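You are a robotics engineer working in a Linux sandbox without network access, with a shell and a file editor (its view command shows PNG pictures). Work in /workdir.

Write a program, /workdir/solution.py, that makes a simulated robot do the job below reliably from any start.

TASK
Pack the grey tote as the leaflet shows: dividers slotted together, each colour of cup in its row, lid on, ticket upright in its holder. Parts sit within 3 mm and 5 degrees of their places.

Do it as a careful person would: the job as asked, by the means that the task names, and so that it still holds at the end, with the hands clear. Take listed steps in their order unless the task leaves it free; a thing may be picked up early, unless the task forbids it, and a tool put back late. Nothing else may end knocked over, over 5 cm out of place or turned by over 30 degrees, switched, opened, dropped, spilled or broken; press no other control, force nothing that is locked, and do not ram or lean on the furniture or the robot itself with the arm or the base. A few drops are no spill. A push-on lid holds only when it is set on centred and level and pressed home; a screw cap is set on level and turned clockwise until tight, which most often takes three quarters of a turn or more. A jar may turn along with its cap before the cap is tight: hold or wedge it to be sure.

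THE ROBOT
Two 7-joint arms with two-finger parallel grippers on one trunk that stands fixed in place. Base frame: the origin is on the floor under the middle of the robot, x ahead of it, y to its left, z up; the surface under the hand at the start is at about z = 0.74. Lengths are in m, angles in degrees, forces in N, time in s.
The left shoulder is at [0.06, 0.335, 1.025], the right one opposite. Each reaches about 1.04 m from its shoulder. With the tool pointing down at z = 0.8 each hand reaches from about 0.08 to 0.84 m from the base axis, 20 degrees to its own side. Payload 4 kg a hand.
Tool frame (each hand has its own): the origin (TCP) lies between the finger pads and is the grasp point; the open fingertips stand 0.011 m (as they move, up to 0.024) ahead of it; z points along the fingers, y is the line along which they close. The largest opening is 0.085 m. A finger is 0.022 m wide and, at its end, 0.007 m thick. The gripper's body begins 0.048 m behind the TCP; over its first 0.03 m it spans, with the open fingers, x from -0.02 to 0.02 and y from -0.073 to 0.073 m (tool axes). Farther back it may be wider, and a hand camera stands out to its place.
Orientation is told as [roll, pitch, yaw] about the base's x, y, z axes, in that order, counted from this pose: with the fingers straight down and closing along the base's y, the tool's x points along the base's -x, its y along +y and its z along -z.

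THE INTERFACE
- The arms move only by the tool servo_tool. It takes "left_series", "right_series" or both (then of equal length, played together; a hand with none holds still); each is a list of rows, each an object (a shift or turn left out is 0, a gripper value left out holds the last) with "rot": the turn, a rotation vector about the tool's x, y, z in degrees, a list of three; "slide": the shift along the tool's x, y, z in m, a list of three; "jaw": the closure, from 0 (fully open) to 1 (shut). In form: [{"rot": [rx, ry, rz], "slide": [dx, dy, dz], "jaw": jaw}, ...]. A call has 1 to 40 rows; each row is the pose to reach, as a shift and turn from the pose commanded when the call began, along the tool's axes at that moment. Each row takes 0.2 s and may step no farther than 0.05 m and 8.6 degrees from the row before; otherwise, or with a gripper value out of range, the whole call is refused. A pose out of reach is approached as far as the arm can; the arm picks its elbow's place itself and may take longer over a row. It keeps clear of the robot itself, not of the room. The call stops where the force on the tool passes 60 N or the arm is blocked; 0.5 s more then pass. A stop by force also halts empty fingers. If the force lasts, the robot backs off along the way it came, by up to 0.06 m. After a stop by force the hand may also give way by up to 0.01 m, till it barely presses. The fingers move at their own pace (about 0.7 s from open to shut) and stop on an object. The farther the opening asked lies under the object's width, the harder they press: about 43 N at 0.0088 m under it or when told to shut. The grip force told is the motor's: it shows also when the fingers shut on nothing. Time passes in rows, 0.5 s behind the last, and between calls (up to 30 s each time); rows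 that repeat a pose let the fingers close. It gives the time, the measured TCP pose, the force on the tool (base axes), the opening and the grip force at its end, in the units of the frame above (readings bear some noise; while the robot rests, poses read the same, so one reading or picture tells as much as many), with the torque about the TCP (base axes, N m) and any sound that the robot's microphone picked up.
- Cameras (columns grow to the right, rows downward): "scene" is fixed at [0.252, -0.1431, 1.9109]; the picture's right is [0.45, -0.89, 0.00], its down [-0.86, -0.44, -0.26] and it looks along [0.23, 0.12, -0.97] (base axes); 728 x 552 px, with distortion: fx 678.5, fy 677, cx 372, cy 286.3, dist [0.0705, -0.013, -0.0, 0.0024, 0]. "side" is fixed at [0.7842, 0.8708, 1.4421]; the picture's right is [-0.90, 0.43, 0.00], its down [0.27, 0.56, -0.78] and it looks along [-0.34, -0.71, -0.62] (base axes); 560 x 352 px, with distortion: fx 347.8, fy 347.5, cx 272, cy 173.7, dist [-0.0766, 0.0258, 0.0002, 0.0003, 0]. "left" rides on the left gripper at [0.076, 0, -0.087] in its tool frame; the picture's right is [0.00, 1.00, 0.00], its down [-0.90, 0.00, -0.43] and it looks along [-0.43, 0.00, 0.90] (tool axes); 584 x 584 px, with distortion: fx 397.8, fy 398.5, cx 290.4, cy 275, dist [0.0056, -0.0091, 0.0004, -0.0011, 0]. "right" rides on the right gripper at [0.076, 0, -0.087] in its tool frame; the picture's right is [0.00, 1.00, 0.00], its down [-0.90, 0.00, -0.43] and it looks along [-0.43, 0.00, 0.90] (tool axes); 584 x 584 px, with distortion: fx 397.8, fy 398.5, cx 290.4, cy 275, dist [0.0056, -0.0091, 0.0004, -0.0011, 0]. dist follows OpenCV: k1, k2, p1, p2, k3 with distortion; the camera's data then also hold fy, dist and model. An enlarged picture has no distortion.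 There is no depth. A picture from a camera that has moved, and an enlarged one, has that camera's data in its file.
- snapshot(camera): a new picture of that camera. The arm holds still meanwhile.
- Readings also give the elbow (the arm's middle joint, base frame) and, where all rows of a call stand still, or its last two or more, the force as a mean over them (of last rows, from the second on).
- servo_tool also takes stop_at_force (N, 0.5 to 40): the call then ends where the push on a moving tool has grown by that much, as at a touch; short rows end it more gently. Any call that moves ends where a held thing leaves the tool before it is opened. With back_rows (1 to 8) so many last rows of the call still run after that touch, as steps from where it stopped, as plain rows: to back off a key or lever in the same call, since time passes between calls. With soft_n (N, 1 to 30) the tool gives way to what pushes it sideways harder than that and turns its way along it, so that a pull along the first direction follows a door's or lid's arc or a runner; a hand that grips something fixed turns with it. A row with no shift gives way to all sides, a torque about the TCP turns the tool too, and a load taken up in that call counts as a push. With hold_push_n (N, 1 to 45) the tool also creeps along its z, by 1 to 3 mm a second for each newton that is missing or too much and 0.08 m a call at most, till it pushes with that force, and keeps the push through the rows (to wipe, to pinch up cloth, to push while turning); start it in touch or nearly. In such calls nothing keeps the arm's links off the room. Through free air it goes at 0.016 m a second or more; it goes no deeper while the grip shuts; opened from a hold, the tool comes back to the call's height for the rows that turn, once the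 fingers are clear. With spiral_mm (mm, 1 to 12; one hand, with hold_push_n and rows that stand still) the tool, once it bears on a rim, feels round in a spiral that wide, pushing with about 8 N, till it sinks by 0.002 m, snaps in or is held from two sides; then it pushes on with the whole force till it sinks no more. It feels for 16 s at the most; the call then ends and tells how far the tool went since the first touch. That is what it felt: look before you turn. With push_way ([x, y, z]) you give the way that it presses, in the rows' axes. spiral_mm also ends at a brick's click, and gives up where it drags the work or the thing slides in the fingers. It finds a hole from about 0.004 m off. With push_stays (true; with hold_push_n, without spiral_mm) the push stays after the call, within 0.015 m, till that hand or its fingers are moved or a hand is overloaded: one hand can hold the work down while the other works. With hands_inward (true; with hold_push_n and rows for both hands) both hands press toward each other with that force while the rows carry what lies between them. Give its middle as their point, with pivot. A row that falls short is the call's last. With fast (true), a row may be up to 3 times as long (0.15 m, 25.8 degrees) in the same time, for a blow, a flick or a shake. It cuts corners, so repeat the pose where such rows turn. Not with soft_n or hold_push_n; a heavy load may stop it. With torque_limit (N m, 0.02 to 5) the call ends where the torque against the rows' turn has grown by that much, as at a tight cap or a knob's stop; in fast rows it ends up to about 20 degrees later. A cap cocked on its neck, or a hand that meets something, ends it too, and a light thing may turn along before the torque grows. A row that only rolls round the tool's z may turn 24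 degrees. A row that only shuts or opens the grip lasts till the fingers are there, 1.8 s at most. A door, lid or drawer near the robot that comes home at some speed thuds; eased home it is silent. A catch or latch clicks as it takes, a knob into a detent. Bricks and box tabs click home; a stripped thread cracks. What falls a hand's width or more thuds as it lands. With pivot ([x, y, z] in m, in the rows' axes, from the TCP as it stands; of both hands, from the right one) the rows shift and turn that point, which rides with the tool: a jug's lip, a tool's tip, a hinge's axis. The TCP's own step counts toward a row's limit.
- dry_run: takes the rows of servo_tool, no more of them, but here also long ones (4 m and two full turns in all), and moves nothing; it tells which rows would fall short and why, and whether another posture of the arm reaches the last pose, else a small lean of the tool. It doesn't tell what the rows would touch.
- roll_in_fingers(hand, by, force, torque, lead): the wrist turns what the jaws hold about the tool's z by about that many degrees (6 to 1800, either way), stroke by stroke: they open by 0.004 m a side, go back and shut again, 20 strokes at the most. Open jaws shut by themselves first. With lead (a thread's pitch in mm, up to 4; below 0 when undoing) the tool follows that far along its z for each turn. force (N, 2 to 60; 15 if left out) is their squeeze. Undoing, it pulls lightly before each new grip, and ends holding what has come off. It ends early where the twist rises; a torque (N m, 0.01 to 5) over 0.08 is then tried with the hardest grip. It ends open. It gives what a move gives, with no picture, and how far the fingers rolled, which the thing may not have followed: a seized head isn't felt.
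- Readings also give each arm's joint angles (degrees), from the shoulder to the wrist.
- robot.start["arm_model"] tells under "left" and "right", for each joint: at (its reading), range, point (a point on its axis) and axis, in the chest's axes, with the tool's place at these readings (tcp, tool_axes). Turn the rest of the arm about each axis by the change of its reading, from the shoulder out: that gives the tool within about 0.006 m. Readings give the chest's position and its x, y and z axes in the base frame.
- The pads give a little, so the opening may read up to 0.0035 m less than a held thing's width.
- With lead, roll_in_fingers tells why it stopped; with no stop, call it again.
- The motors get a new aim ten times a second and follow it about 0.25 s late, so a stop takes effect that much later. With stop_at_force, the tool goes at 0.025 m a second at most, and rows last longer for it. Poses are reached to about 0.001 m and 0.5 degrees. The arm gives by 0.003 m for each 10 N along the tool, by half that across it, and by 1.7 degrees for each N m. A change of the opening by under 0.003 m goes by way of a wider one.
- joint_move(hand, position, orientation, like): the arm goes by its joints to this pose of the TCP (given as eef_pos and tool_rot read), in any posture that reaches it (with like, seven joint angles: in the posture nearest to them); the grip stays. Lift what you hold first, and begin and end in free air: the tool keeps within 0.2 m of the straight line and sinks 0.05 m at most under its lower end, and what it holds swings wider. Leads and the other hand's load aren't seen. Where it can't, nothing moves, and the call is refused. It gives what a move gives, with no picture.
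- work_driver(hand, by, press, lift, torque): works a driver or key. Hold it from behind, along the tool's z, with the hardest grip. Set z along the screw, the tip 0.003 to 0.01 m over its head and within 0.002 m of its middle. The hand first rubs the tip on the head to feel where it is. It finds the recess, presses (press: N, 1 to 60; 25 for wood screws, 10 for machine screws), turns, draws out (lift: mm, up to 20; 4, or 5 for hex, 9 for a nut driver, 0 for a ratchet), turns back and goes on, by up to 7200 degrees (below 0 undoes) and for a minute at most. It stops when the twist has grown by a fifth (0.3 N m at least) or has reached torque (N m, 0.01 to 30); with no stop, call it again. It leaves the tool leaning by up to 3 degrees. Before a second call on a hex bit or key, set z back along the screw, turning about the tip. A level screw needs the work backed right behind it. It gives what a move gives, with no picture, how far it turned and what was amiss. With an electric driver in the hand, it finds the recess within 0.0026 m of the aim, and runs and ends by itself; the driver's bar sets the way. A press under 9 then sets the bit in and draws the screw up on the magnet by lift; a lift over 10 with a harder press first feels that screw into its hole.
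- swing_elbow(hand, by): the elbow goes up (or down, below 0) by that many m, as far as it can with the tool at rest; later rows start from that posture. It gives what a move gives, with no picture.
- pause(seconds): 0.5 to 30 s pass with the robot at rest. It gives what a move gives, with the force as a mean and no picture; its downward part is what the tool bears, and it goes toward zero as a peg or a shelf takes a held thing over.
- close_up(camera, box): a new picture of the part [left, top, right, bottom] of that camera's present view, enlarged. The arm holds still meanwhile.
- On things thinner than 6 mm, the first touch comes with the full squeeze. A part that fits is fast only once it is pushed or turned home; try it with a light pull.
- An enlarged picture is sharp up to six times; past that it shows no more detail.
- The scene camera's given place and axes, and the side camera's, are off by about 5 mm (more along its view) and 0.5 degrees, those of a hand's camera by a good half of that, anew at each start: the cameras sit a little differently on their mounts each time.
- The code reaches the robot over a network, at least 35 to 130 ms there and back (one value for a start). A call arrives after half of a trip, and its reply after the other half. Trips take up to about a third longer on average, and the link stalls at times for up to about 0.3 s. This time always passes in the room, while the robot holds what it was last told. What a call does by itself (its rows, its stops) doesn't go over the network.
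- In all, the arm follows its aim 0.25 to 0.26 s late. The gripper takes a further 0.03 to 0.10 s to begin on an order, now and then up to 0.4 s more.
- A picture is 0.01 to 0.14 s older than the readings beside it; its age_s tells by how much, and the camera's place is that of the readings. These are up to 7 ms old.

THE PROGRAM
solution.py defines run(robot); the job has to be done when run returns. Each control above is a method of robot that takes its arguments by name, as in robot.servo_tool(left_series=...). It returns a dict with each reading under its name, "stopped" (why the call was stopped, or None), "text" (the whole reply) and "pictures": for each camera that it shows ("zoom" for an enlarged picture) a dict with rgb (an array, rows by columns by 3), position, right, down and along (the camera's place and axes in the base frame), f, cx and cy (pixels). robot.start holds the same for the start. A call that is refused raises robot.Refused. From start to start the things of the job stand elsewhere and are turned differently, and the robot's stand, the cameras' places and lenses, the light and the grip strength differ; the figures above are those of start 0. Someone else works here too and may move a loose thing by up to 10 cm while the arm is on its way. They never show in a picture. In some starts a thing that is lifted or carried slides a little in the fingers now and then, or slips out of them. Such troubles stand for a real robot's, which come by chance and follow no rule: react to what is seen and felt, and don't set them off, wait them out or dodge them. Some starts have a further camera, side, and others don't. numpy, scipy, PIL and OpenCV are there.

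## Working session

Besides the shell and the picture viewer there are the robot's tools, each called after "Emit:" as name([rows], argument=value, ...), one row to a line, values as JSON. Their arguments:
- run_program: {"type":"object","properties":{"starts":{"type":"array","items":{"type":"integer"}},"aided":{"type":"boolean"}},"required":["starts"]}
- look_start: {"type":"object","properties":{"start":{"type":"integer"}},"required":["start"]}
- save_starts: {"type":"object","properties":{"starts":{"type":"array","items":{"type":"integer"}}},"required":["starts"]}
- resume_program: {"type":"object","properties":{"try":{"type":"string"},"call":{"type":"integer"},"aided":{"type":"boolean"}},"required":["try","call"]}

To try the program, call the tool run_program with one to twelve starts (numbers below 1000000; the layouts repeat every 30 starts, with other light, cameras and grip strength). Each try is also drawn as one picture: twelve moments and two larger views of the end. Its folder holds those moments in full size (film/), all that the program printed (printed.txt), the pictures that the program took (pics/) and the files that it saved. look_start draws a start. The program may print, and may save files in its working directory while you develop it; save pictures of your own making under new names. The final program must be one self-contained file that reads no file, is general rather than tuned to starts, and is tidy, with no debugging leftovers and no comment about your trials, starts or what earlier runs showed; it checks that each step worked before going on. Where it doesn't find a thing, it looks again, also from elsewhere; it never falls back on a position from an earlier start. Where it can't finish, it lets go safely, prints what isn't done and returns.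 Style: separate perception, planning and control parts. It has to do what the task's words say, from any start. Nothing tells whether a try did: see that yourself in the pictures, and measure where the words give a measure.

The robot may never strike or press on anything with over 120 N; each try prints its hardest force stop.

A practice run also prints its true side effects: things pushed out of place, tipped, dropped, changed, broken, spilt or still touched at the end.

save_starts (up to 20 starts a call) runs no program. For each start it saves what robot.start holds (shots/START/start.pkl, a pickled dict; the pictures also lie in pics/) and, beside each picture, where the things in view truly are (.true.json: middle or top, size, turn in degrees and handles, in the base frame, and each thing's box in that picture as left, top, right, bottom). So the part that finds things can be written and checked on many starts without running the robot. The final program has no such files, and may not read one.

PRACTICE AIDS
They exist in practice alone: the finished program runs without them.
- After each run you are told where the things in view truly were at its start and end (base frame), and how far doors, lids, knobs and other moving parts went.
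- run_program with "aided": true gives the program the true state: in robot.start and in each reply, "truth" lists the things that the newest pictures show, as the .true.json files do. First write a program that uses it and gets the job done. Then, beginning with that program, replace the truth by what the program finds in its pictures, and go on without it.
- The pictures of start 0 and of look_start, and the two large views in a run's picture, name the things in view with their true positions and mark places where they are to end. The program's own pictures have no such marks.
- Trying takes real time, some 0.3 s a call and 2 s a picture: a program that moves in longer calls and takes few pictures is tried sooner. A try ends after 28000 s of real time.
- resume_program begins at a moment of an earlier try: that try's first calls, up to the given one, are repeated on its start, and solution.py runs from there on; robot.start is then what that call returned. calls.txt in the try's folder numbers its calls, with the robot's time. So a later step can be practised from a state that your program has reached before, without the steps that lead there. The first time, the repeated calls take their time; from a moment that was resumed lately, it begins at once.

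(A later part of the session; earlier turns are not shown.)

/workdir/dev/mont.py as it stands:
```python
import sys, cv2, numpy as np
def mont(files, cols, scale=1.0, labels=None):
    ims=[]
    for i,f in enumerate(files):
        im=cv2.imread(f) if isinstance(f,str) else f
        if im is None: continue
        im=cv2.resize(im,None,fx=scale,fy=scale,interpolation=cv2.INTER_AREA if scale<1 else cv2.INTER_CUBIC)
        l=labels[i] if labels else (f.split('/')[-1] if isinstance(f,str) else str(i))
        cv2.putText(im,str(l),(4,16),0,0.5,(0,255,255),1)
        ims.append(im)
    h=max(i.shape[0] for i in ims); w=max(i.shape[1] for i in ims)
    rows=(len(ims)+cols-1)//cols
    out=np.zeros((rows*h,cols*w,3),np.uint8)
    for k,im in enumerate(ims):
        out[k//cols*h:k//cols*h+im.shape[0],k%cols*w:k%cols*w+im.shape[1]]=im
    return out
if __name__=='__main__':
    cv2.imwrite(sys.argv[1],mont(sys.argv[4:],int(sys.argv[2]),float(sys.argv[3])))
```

View /workdir/v/m1.png

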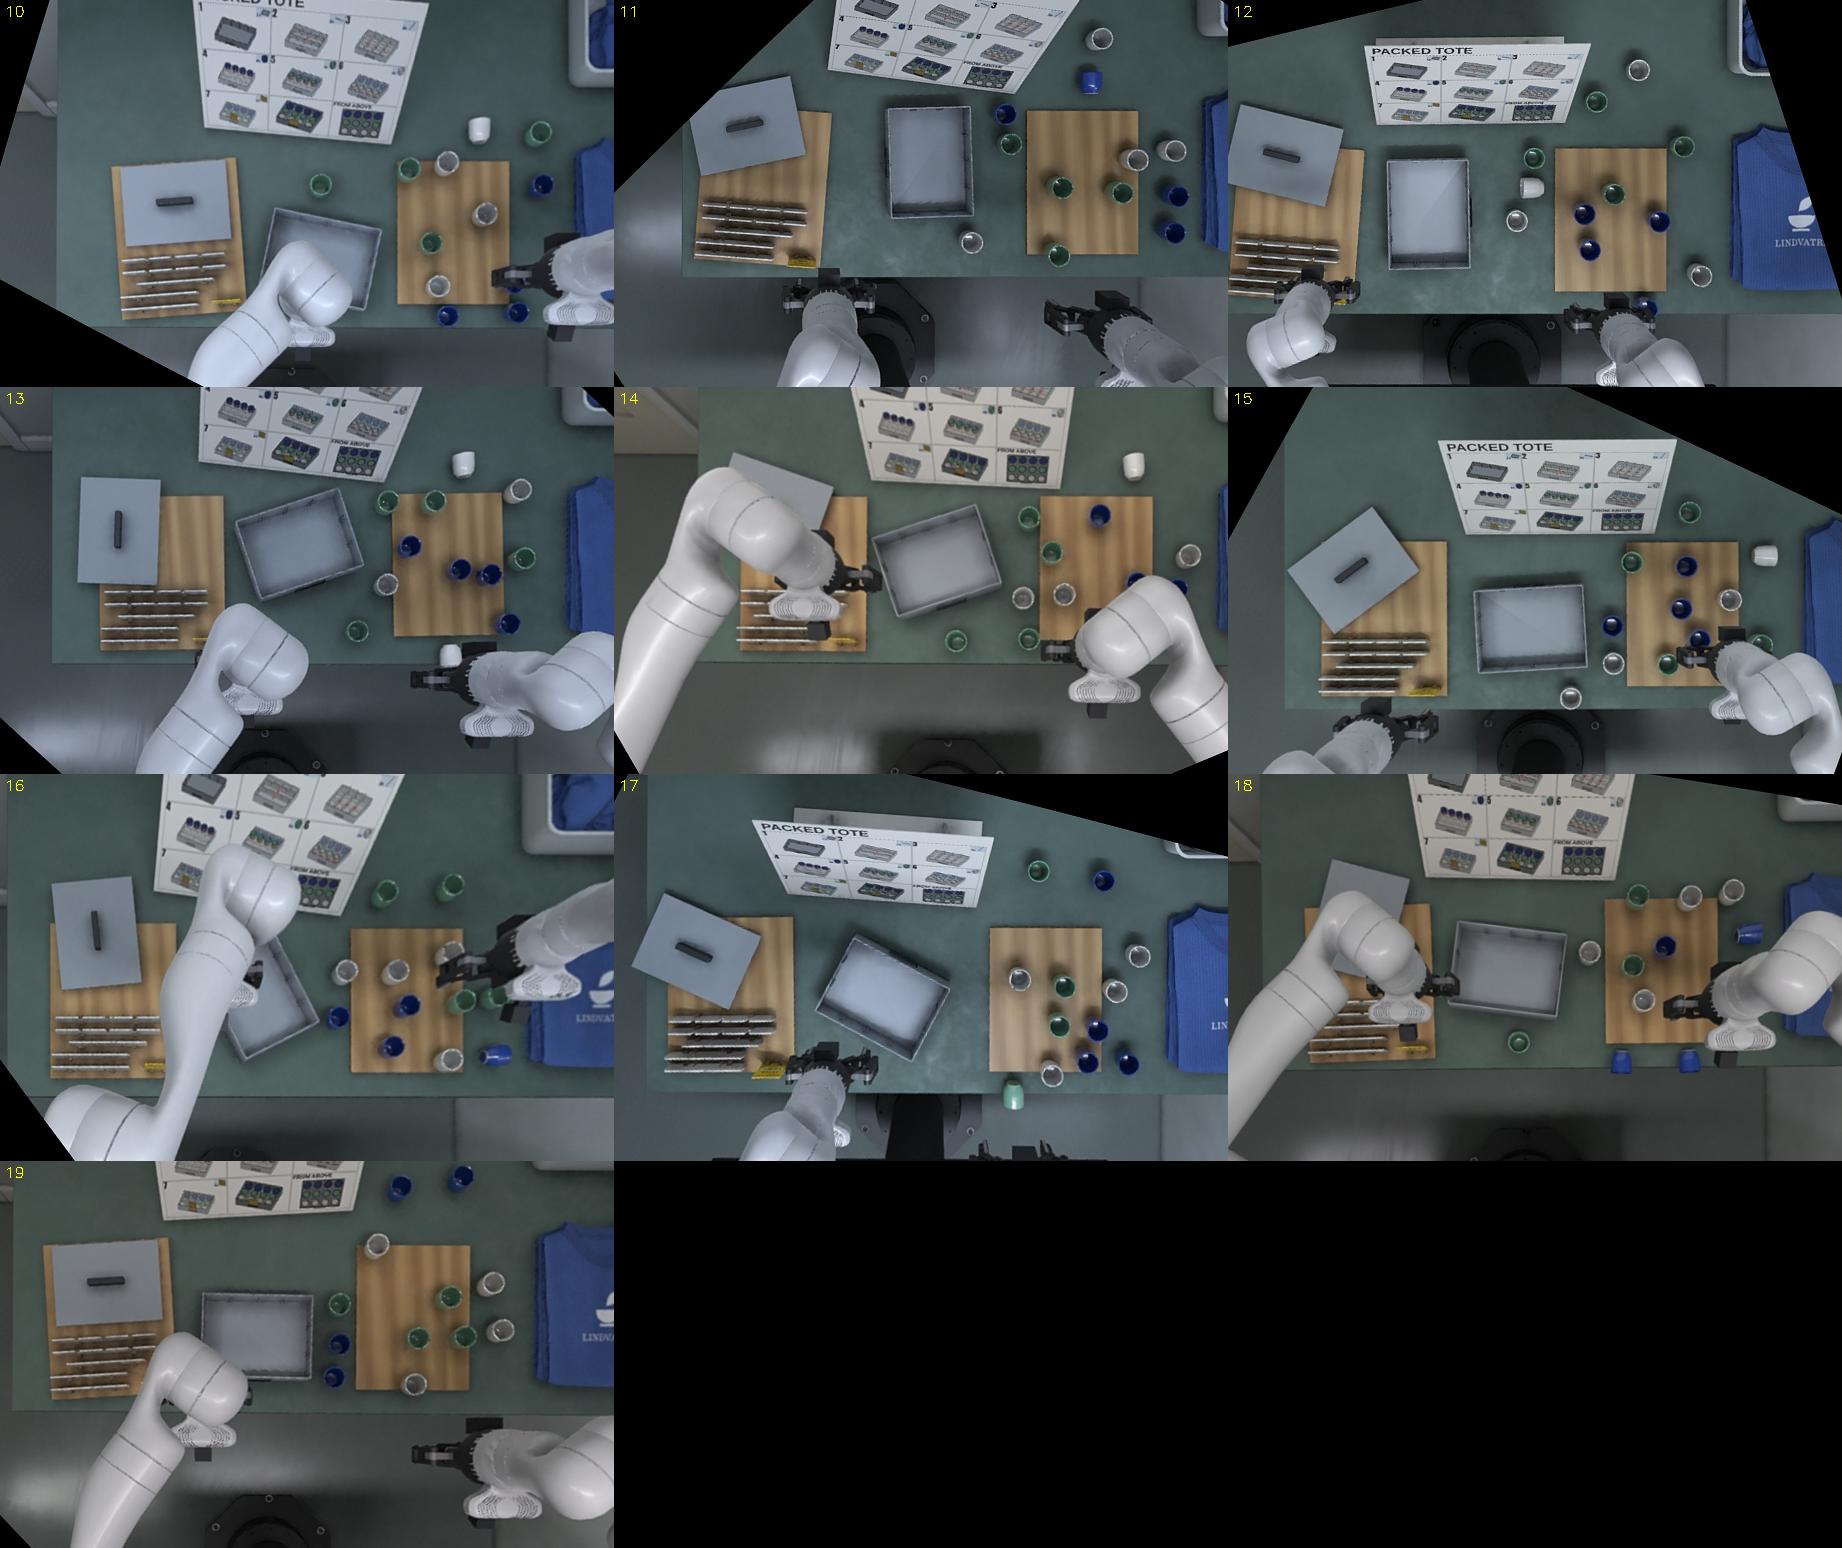

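View /workdir/v/m2.png

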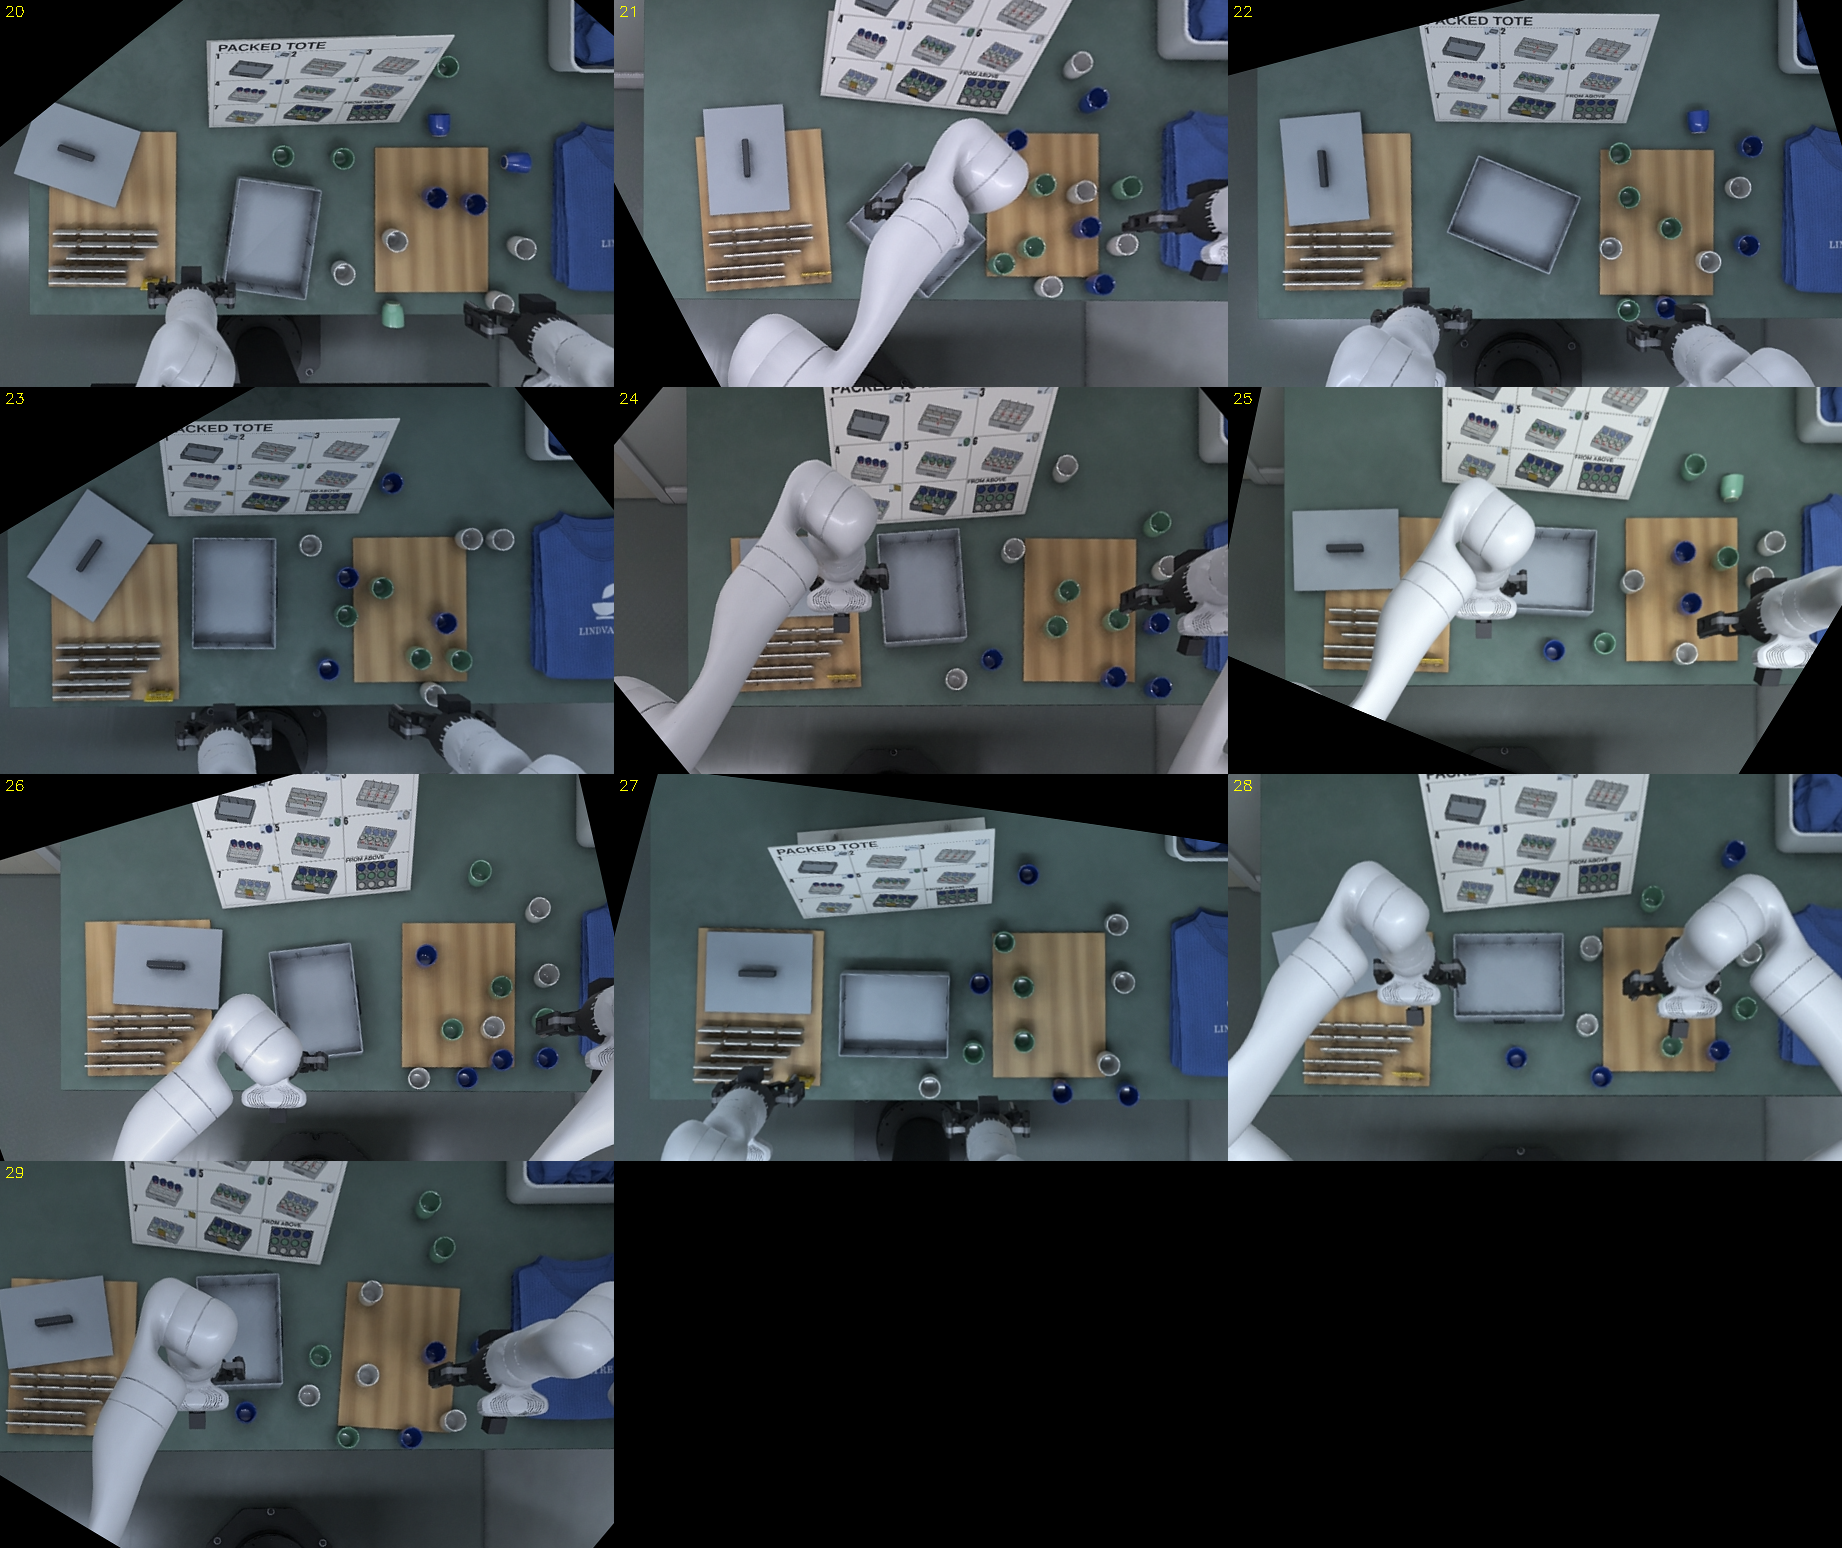

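```bash
cd /workdir; cat > dev/base.py <<'E'
import numpy as np, cv2, pickle, json, time
from scipy.spatial.transform import Rotation as Rot
R0=np.diag([-1.,1,-1])
def rpy(r=0,p=0,y=0): return Rot.from_euler('xyz',[r,p,y],degrees=True).as_matrix()@R0
class Arm:
    def __init__(s,robot,side):
        s.r=robot; s.side=side; s.last=robot.start; s.sync(robot.start)
    def sync(s,d):
        s.p=np.array(d[s.side+'_eef_pos'],float); s.R=rpy(*d[s.side+'_tool_rot'])
    def rows(s,p,R,jaw=None,step=0.045,ang=8.0):
        d=s.R.T@(np.array(p)-s.p); rv=Rot.from_matrix(s.R.T@R).as_rotvec(degrees=True)
        n=max(1,int(np.ceil(max(np.linalg.norm(d)/step,np.linalg.norm(rv)/ang))))
        out=[{'slide':(d*k/n).tolist(),'rot':(rv*k/n).tolist()} for k in range(1,n+1)]
        if jaw is not None:
            for o in out:o['jaw']=jaw
        return out
    def go(s,p,R=None,jaw=None,step=0.045,ang=8.0,**kw):
        R=s.R if R is None else R
        d=s.r.servo_tool(**{s.side+'_series':s.rows(p,R,jaw,step,ang)},**kw)
        s.p=np.array(p,float); s.R=R; s.last=d
        e=np.array(d[s.side+'_eef_pos'])-s.p
        print(s.side,'go',np.round(p,4),'err',np.round(e*1000,1),d[s.side+'_tool_rot'],'F',d[s.side+'_wrist_force'],'w',d[s.side+'_width'],d[s.side+'_joint angles'],d['stopped'],list(d['pictures']))
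        if d['stopped']: s.sync(d)
        return d
    def jaw(s,j):
        d=s.r.servo_tool(**{s.side+'_series':[{'jaw':j}]}); s.last=d
        print(s.side,'jaw',j,d[s.side+'_width'],d[s.side+'_grasp_force'],d[s.side+'_wrist_force'])
        return d
E
cat dev/base.py > solution.py; cat >> solution.py <<'E'
def run(robot):
    L=Arm(robot,'left'); R=Arm(robot,'right')
    d=R.go([0.45,-0.35,1.05],rpy())
    print(d['text']); print(d.keys())
    L.go([0.60,0.06,1.0],rpy(0,-25,0))
    d=robot.snapshot(camera='left'); print(d['text'])
    for b in ([100,100,300,300],[280,100,480,300],[100,250,300,450],[280,250,480,450]):
        d=robot.close_up(camera='left',box=b)
    print(d['text'],{k:v for k,v in d['pictures']['zoom'].items() if k!='rgb'},d['pictures']['zoom']['rgb'].shape)
    L.go([0.52,0.06,0.90],rpy(0,25,0)); robot.snapshot(camera='left')
    L.go([0.55,0.06,0.83],rpy(0,0,0)); robot.snapshot(camera='left')
    L.go([0.55,0.06,0.93],rpy(0,0,0))
    L.go([0.42,0.36,0.90],rpy(0,0,0)); robot.snapshot(camera='left')
    L.go([0.38,0.36,0.84],rpy(0,-20,0)); robot.snapshot(camera='left')
    L.go([0.38,0.25,0.84],rpy(0,-20,0)); robot.snapshot(camera='left')
    L.go([0.38,0.25,0.84],rpy(0,20,0)); robot.snapshot(camera='left')
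    L.go([0.60,0.40,0.90],rpy(0,0,0)); robot.snapshot(camera='left')
    L.go([0.50,0.30,0.90],rpy(0,0,0))
    L.go([0.62,0.10,0.86],rpy(0,0,0))
    L.go([0.62,0.10,0.86],rpy(0,0,-150))
    L.go([0.60,0.08,0.84],rpy(0,-15,-170)); robot.snapshot(camera='left')
E
```

```text
(no output)
```

Emit:
run_program(starts=[0], aided=true)

```text
start 0: the program ran to its end; ended at 27 s after 27 calls; force stops 0; side effects: none; picture: runs/003_start0/film.png
truly, at the start (base frame, m): grey tote middle [0.485, 0.059, 0.769], turned 96.0 degrees; long divider middle [0.467, 0.365, 0.766], turned -90.0 degrees; long divider middle [0.493, 0.365, 0.766], turned -90.0 degrees; short divider middle [0.388, 0.403, 0.766], turned -90.0 degrees; short divider middle [0.414, 0.403, 0.766], turned -90.0 degrees; short divider middle [0.44, 0.365, 0.766], turned -90.0 degrees; white tasting cup middle [0.552, -0.121, 0.763], turned -129.0 degrees; white tasting cup middle [0.507, -0.217, 0.771], turned 5.0 degrees; white tasting cup middle [0.575, -0.385, 0.771], turned 126.0 degrees; white tasting cup middle [0.856, -0.349, 0.763], turned 29.0 degrees; green tasting cup middle [0.369, -0.372, 0.763], turned -11.0 degrees; green tasting cup middle [0.404, -0.179, 0.771], turned -128.0 degrees; green tasting cup middle [0.697, -0.125, 0.763], turned -164.0 degrees; green tasting cup middle [0.499, -0.386, 0.771], turned 173.0 degrees; blue tasting cup middle [0.577, -0.218, 0.771], turned 44.0 degrees; blue tasting cup middle [0.66, -0.495, 0.763], turned -99.0 degrees
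truly, at the end (base frame, m): grey tote middle [0.485, 0.059, 0.769], turned 96.0 degrees; long divider middle [0.467, 0.365, 0.766], turned -90.0 degrees; long divider middle [0.493, 0.365, 0.766], turned -90.0 degrees; short divider middle [0.388, 0.403, 0.766], turned -90.0 degrees; short divider middle [0.414, 0.403, 0.766], turned -90.0 degrees; short divider middle [0.44, 0.365, 0.766], turned -90.0 degrees; white tasting cup middle [0.552, -0.121, 0.763], turned -129.0 degrees; white tasting cup middle [0.507, -0.217, 0.771], turned 5.0 degrees; white tasting cup middle [0.575, -0.385, 0.771], turned 126.0 degrees; white tasting cup middle [0.856, -0.349, 0.763], turned 29.0 degrees; green tasting cup middle [0.369, -0.372, 0.763], turned -11.0 degrees; green tasting cup middle [0.404, -0.179, 0.771], turned -128.0 degrees; green tasting cup middle [0.697, -0.125, 0.763], turned -164.0 degrees; green tasting cup middle [0.499, -0.386, 0.771], turned 173.0 degrees; blue tasting cup middle [0.577, -0.218, 0.771], turned 44.0 degrees; blue tasting cup middle [0.66, -0.495, 0.763], turned -99.0 degrees
h', 'left_grasp_force', 'left_joint angles', 'left_elbow', 'right_eef_pos', 'right_tool_rot', 'right_wrist_force', 'right_moment', 'right_width', 'right_grasp_force', 'right_joint angles', 'right_elbow', "right joints allow a turn about the tool's z of", 'chest position', 'chest axes', 'truth', 'pictures'])
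left go [0.6  0.06 1.  ] err [ 1.  -0.1 -0.4] [0.3, -24.8, -0.2] F [0.5, 0.8, -0.7] w 0.0852 [20.0, 30.2, -21.4, 82.5, 32.4, 52.8, 127.0] None []
taken
2.92 times; it has an f, cx and cy of its own {'position': array([0.4947, 0.0605, 1.0461]), 'right': array([4.2e-03, 1.0e+00, 2.0e-04]), 'down': array([ 0.6365, -0.0028,  0.7713]), 'along': array([ 0.7713, -0.0031, -0.6365]), 'f': 1160.4, 'cx': 30.3, 'cy': 73.6, 'age_s': 0.034} (584, 584, 3)
left go [0.52 0.06 0.9 ] err [ 0.7 -0.3  0.1] [-0.3, 24.9, -0.1] F [-0.4, 0.6, 0.9] w 0.0852 [14.1, 58.5, -29.5, 49.2, 10.7, 97.3, 144.2] None []
left go [0.55 0.06 0.83] err [-0.3  0.  -0.2] [0.0, -0.1, -0.1] F [0.5, 0.2, 0.1] w 0.0852 [15.4, 48.5, -24.9, 78.6, 22.0, 57.5, 135.3] None []
left go [0.55 0.06 0.93] err [-0.3 -0.6  0.2] [-0.1, -0.1, 0.0] F [-0.8, -0.1, 0.4] w 0.0852 [15.2, 41.9, -26.4, 71.1, 18.3, 70.9, 138.4] None []
left go [0.42 0.36 0.9 ] err [-0.9 -0.6  1.4] [-0.2, -0.2, -0.1] F [-0.3, 0.2, -0.7] w 0.0852 [-30.0, 21.3, -32.4, 114.2, 14.9, 48.3, 169.5] None []
left go [0.38 0.36 0.84] err [ 0.1 -1.3 -0.3] [0.0, -19.6, 0.0] F [-0.2, -0.3, -0.8] w 0.0852 [-13.5, 16.4, -6.8, 144.9, 42.3, -0.9, 145.0] None []
left go [0.38 0.25 0.84] err [ 1.1 -1.1  0.4] [0.1, -19.7, 0.1] F [-0.4, 0.4, 0.0] w 0.0852 [35.3, 17.2, 18.3, 143.3, 30.5, 2.0, 130.9] None []
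left go [0.38 0.25 0.84] err [-0.3 -0.9  0.8] [-0.1, 19.8, -0.2] F [-0.6, 0.9, 0.5] w 0.0852 [-3.5, 35.7, -20.6, 106.5, 7.7, 59.1, 159.6] None []
left go [0.6 0.4 0.9] err [ 0.3 -0.3 -0.5] [-0.2, 0.0, 0.2] F [0.6, 0.1, 0.2] w 0.0852 [-25.6, 43.7, -33.9, 77.1, 24.7, 66.5, 169.1] None []
left go [0.5 0.3 0.9] err [-0.3 -1.3 -1.1] [0.1, -0.3, 0.2] F [0.2, -0.7, -1.0] w 0.0852 [-20.5, 32.0, -36.5, 99.7, 22.7, 55.5, 154.9] None []
left go [0.62 0.1  0.86] err [0.  0.2 0.3] [0.0, -0.1, 0.2] F [0.3, 0.3, -0.5] w 0.0852 [8.1, 53.3, -31.8, 64.3, 27.0, 69.1, 141.2] None []
left go [0.62 0.1  0.86] err [-0.1  0.2 -0.3] [-0.1, 0.3, -56.8] F [0.1, 0.4, -0.1] w 0.0852 [-2.6, 83.8, -104.9, 63.2, 91.1, 106.4, 175.6] None []
left go [0.6  0.08 0.84] err [19.8 20.2 19.8] [-0.2, -0.2, -56.8] F [-0.9, -0.3, -0.5] w 0.0852 [-2.5, 85.2, -107.8, 63.8, 93.4, 107.8, 175.3] None []
```

```bash
cd /workdir; ls runs/003_start0 runs/003_start0/pics; head -c 2500 runs/003_start0/printed.txt; cat runs/003_start0/calls.txt | head -40; python3 dev/mont.py v/a.png 2 1.3 $(ls runs/003_start0/pics/*zoom*.png)
```

```text
runs/003_start0:
calls.txt
film
film.png
pics
printed.txt
solution.py

runs/003_start0/pics:
000_left.json
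000_left.png
000_right.json
000_right.png
000_scene.json
000_scene.png
000_side.json
000_side.png
003_left.json
003_left.png
004_zoom.json
004_zoom.png
005_zoom.json
005_zoom.png
006_zoom.json
006_zoom.png
007_zoom.json
007_zoom.png
010_left.json
010_left.png
012_left.json
012_left.png
016_left.json
016_left.png
018_left.json
018_left.png
020_left.json
020_left.png
023_left.json
023_left.png
025_left.json
025_left.png
031_left.json
031_left.png
right go [ 0.45 -0.35  1.05] err [-1.4  1.1 -0.4] [0.2, -0.1, 0.1] F [-0.2, 0.1, 0.2] w 0.085 [-53.6, 30.9, -80.3, 91.3, 30.5, 83.7, 151.3] None []
time_s: 1.3
left_eef_pos: [0.5206, 0.1546, 1.0006]
left_tool_rot: [0.0, 0.0, 0.0]
left_wrist_force: [-0.2, -0.5, -0.2]
left_moment: [-0.02, 0.0, -0.01]
left_width: 0.0852
left_grasp_force: 0.1
left_joint angles: [3.7, 30.0, -28.2, 78.7, 14.1, 74.8, 147.6]
left_elbow: [0.2662, 0.3211, 1.3868]
right_eef_pos: [0.4486, -0.3489, 1.0496]
right_tool_rot: [0.2, -0.1, 0.1]
right_wrist_force: [-0.2, 0.1, 0.2]
right_moment: [-0.01, -0.01, -0.02]
right_width: 0.085
right_grasp_force: 0.0
right_joint angles: [-53.6, 30.9, -80.3, 91.3, 30.5, 83.7, 151.3]
right_elbow: [0.1765, -0.5063, 1.3911]
right joints allow a turn about the tool's z of: [360.0, -50.0]
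chest position: [-0.0002, 0.0002, 1.0249]
chest axes: [[1.0, 0.0, 0.0], [0.0, 1.0, 0.0], [0.0, 0.0, 1.0]]
dict_keys(['stopped', 'text', 'time_s', 'left_eef_pos', 'left_tool_rot', 'left_wrist_force', 'left_moment', 'left_width', 'left_grasp_force', 'left_joint angles', 'left_elbow', 'right_eef_pos', 'right_tool_rot', 'right_wrist_force', 'right_moment', 'right_width', 'right_grasp_force', 'right_joint angles', 'right_elbow', "right joints allow a turn about the tool's z of", 'chest position', 'chest axes', 'truth', 'pictures'])
left go [0.6  0.06 1.  ] err [ 1.  -0.1 -0.4] [0.3, -24.8, -0.2] F [0.5, 0.8, -0.7] w 0.0852 [20.0, 30.2, -21.4, 82.5, 32.4, 52.8, 127.0] None []
taken
2.92 times; it has an f, cx and cy of its own {'position': array([0.4947, 0.0605, 1.0461]), 'right': array([4.2e-03, 1.0e+00, 2.0e-04]), 'down': array([ 0.6365, -0.0028,  0.7713]), 'along': array([ 0.7713, -0.0031, -0.6365]), 'f': 1160.4, 'cx': 30.3, 'cy': 73.6, 'age_s': 0.034} (584, 584, 3)
left go [0.52 0.06 0.9 ] err [ 0.7 -0.3  0.1] [-0.3, 24.9, -0.1] F [-0.4, 0.6, 0.9] w 0.0852 [14.1, 58.5, -29.5, 49.2, 10.7, 97.3, 144.2] None []
left go [0.55 0.06 0.83] err [-0.3  0.  -0.2] [0.0, -0.1, -0.1] F [0.5, 0.2, 0.1] w 0.0852 [15.4, 48.5, -24.9, 78.6, 22.0, 57.5, 135.3] None []
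left go [0.55 0.06 0.93] err [-0.3 -0.6  0.2] [-0.1, -0.1, 0.0] F [-0.8, -0.1, 0.4] w 0.0852 [15.2, 41.9, -26.4, 71.1, 18.3, 70.9, 138.4] None []
left go [0.42 0.36 0.9 ] err [-0.9 -0.6  1.4] [-0.2, -0.2, -0.1] F [-0.3, 0.2, -0.7] w 0.0852 [-30.0, 21.3, -32.4, 114.2, 14.9, 48.3, 169.5] None []
left go [0.38 0.36 0.84] err [ 0.1 -1.3 -0.3] [0.0, -19.6, 0.0] F [-0.2, -0.3, -0.8] w 0.0852 [-13.5, 16.4, -6.8, 144.9, 42.3, -0.9, 145.0]1 1.3 s servo_tool
2 2.7 s servo_tool
3 2.8 s snapshot
4 2.9 s close_up
5 2.9 s close_up
6 3.0 s close_up
7 3.1 s close_up
8 5.2 s servo_tool
9 5.2 s snapshot
10 6.8 s servo_tool
11 6.9 s snapshot
12 8.1 s servo_tool
13 10.3 s servo_tool
14 10.4 s snapshot
15 12.2 s servo_tool
16 12.2 s snapshot
17 14.0 s servo_tool
18 14.1 s snapshot
19 16.1 s servo_tool
20 16.2 s snapshot
21 18.2 s servo_tool
22 18.3 s snapshot
23 19.7 s servo_tool
24 22.2 s servo_tool
25 25.9 s servo_tool
26 26.7 s servo_tool
27 26.8 s snapshot
```

View /workdir/v/a.png

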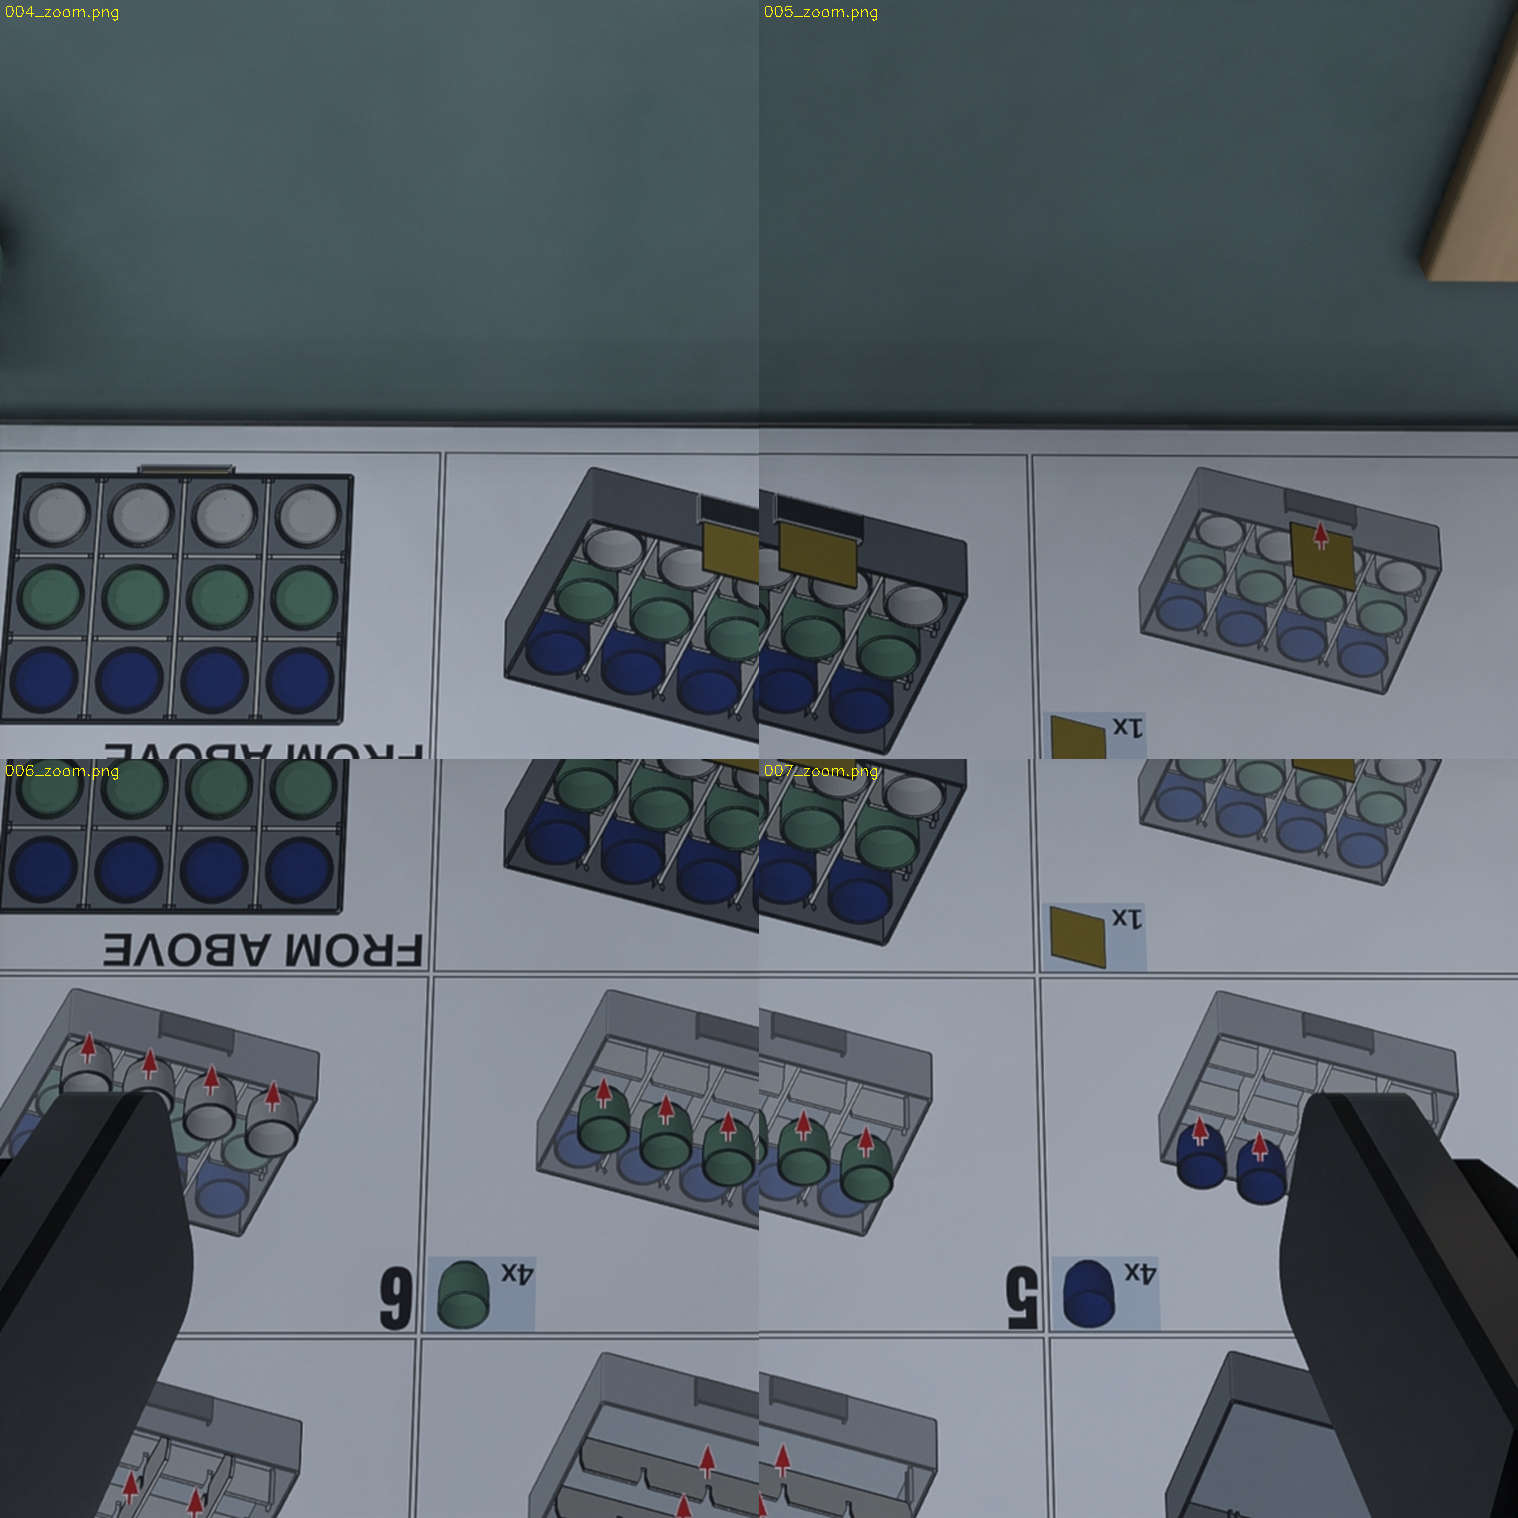

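```bash
cd /workdir; P=runs/003_start0/pics; python3 dev/mont.py v/a.png 3 1.1 $P/010_left.png $P/012_left.png $P/016_left.png $P/018_left.png $P/020_left.png $P/023_left.png $P/025_left.png $P/031_left.png $P/003_left.png
```

```text
(no output)
```

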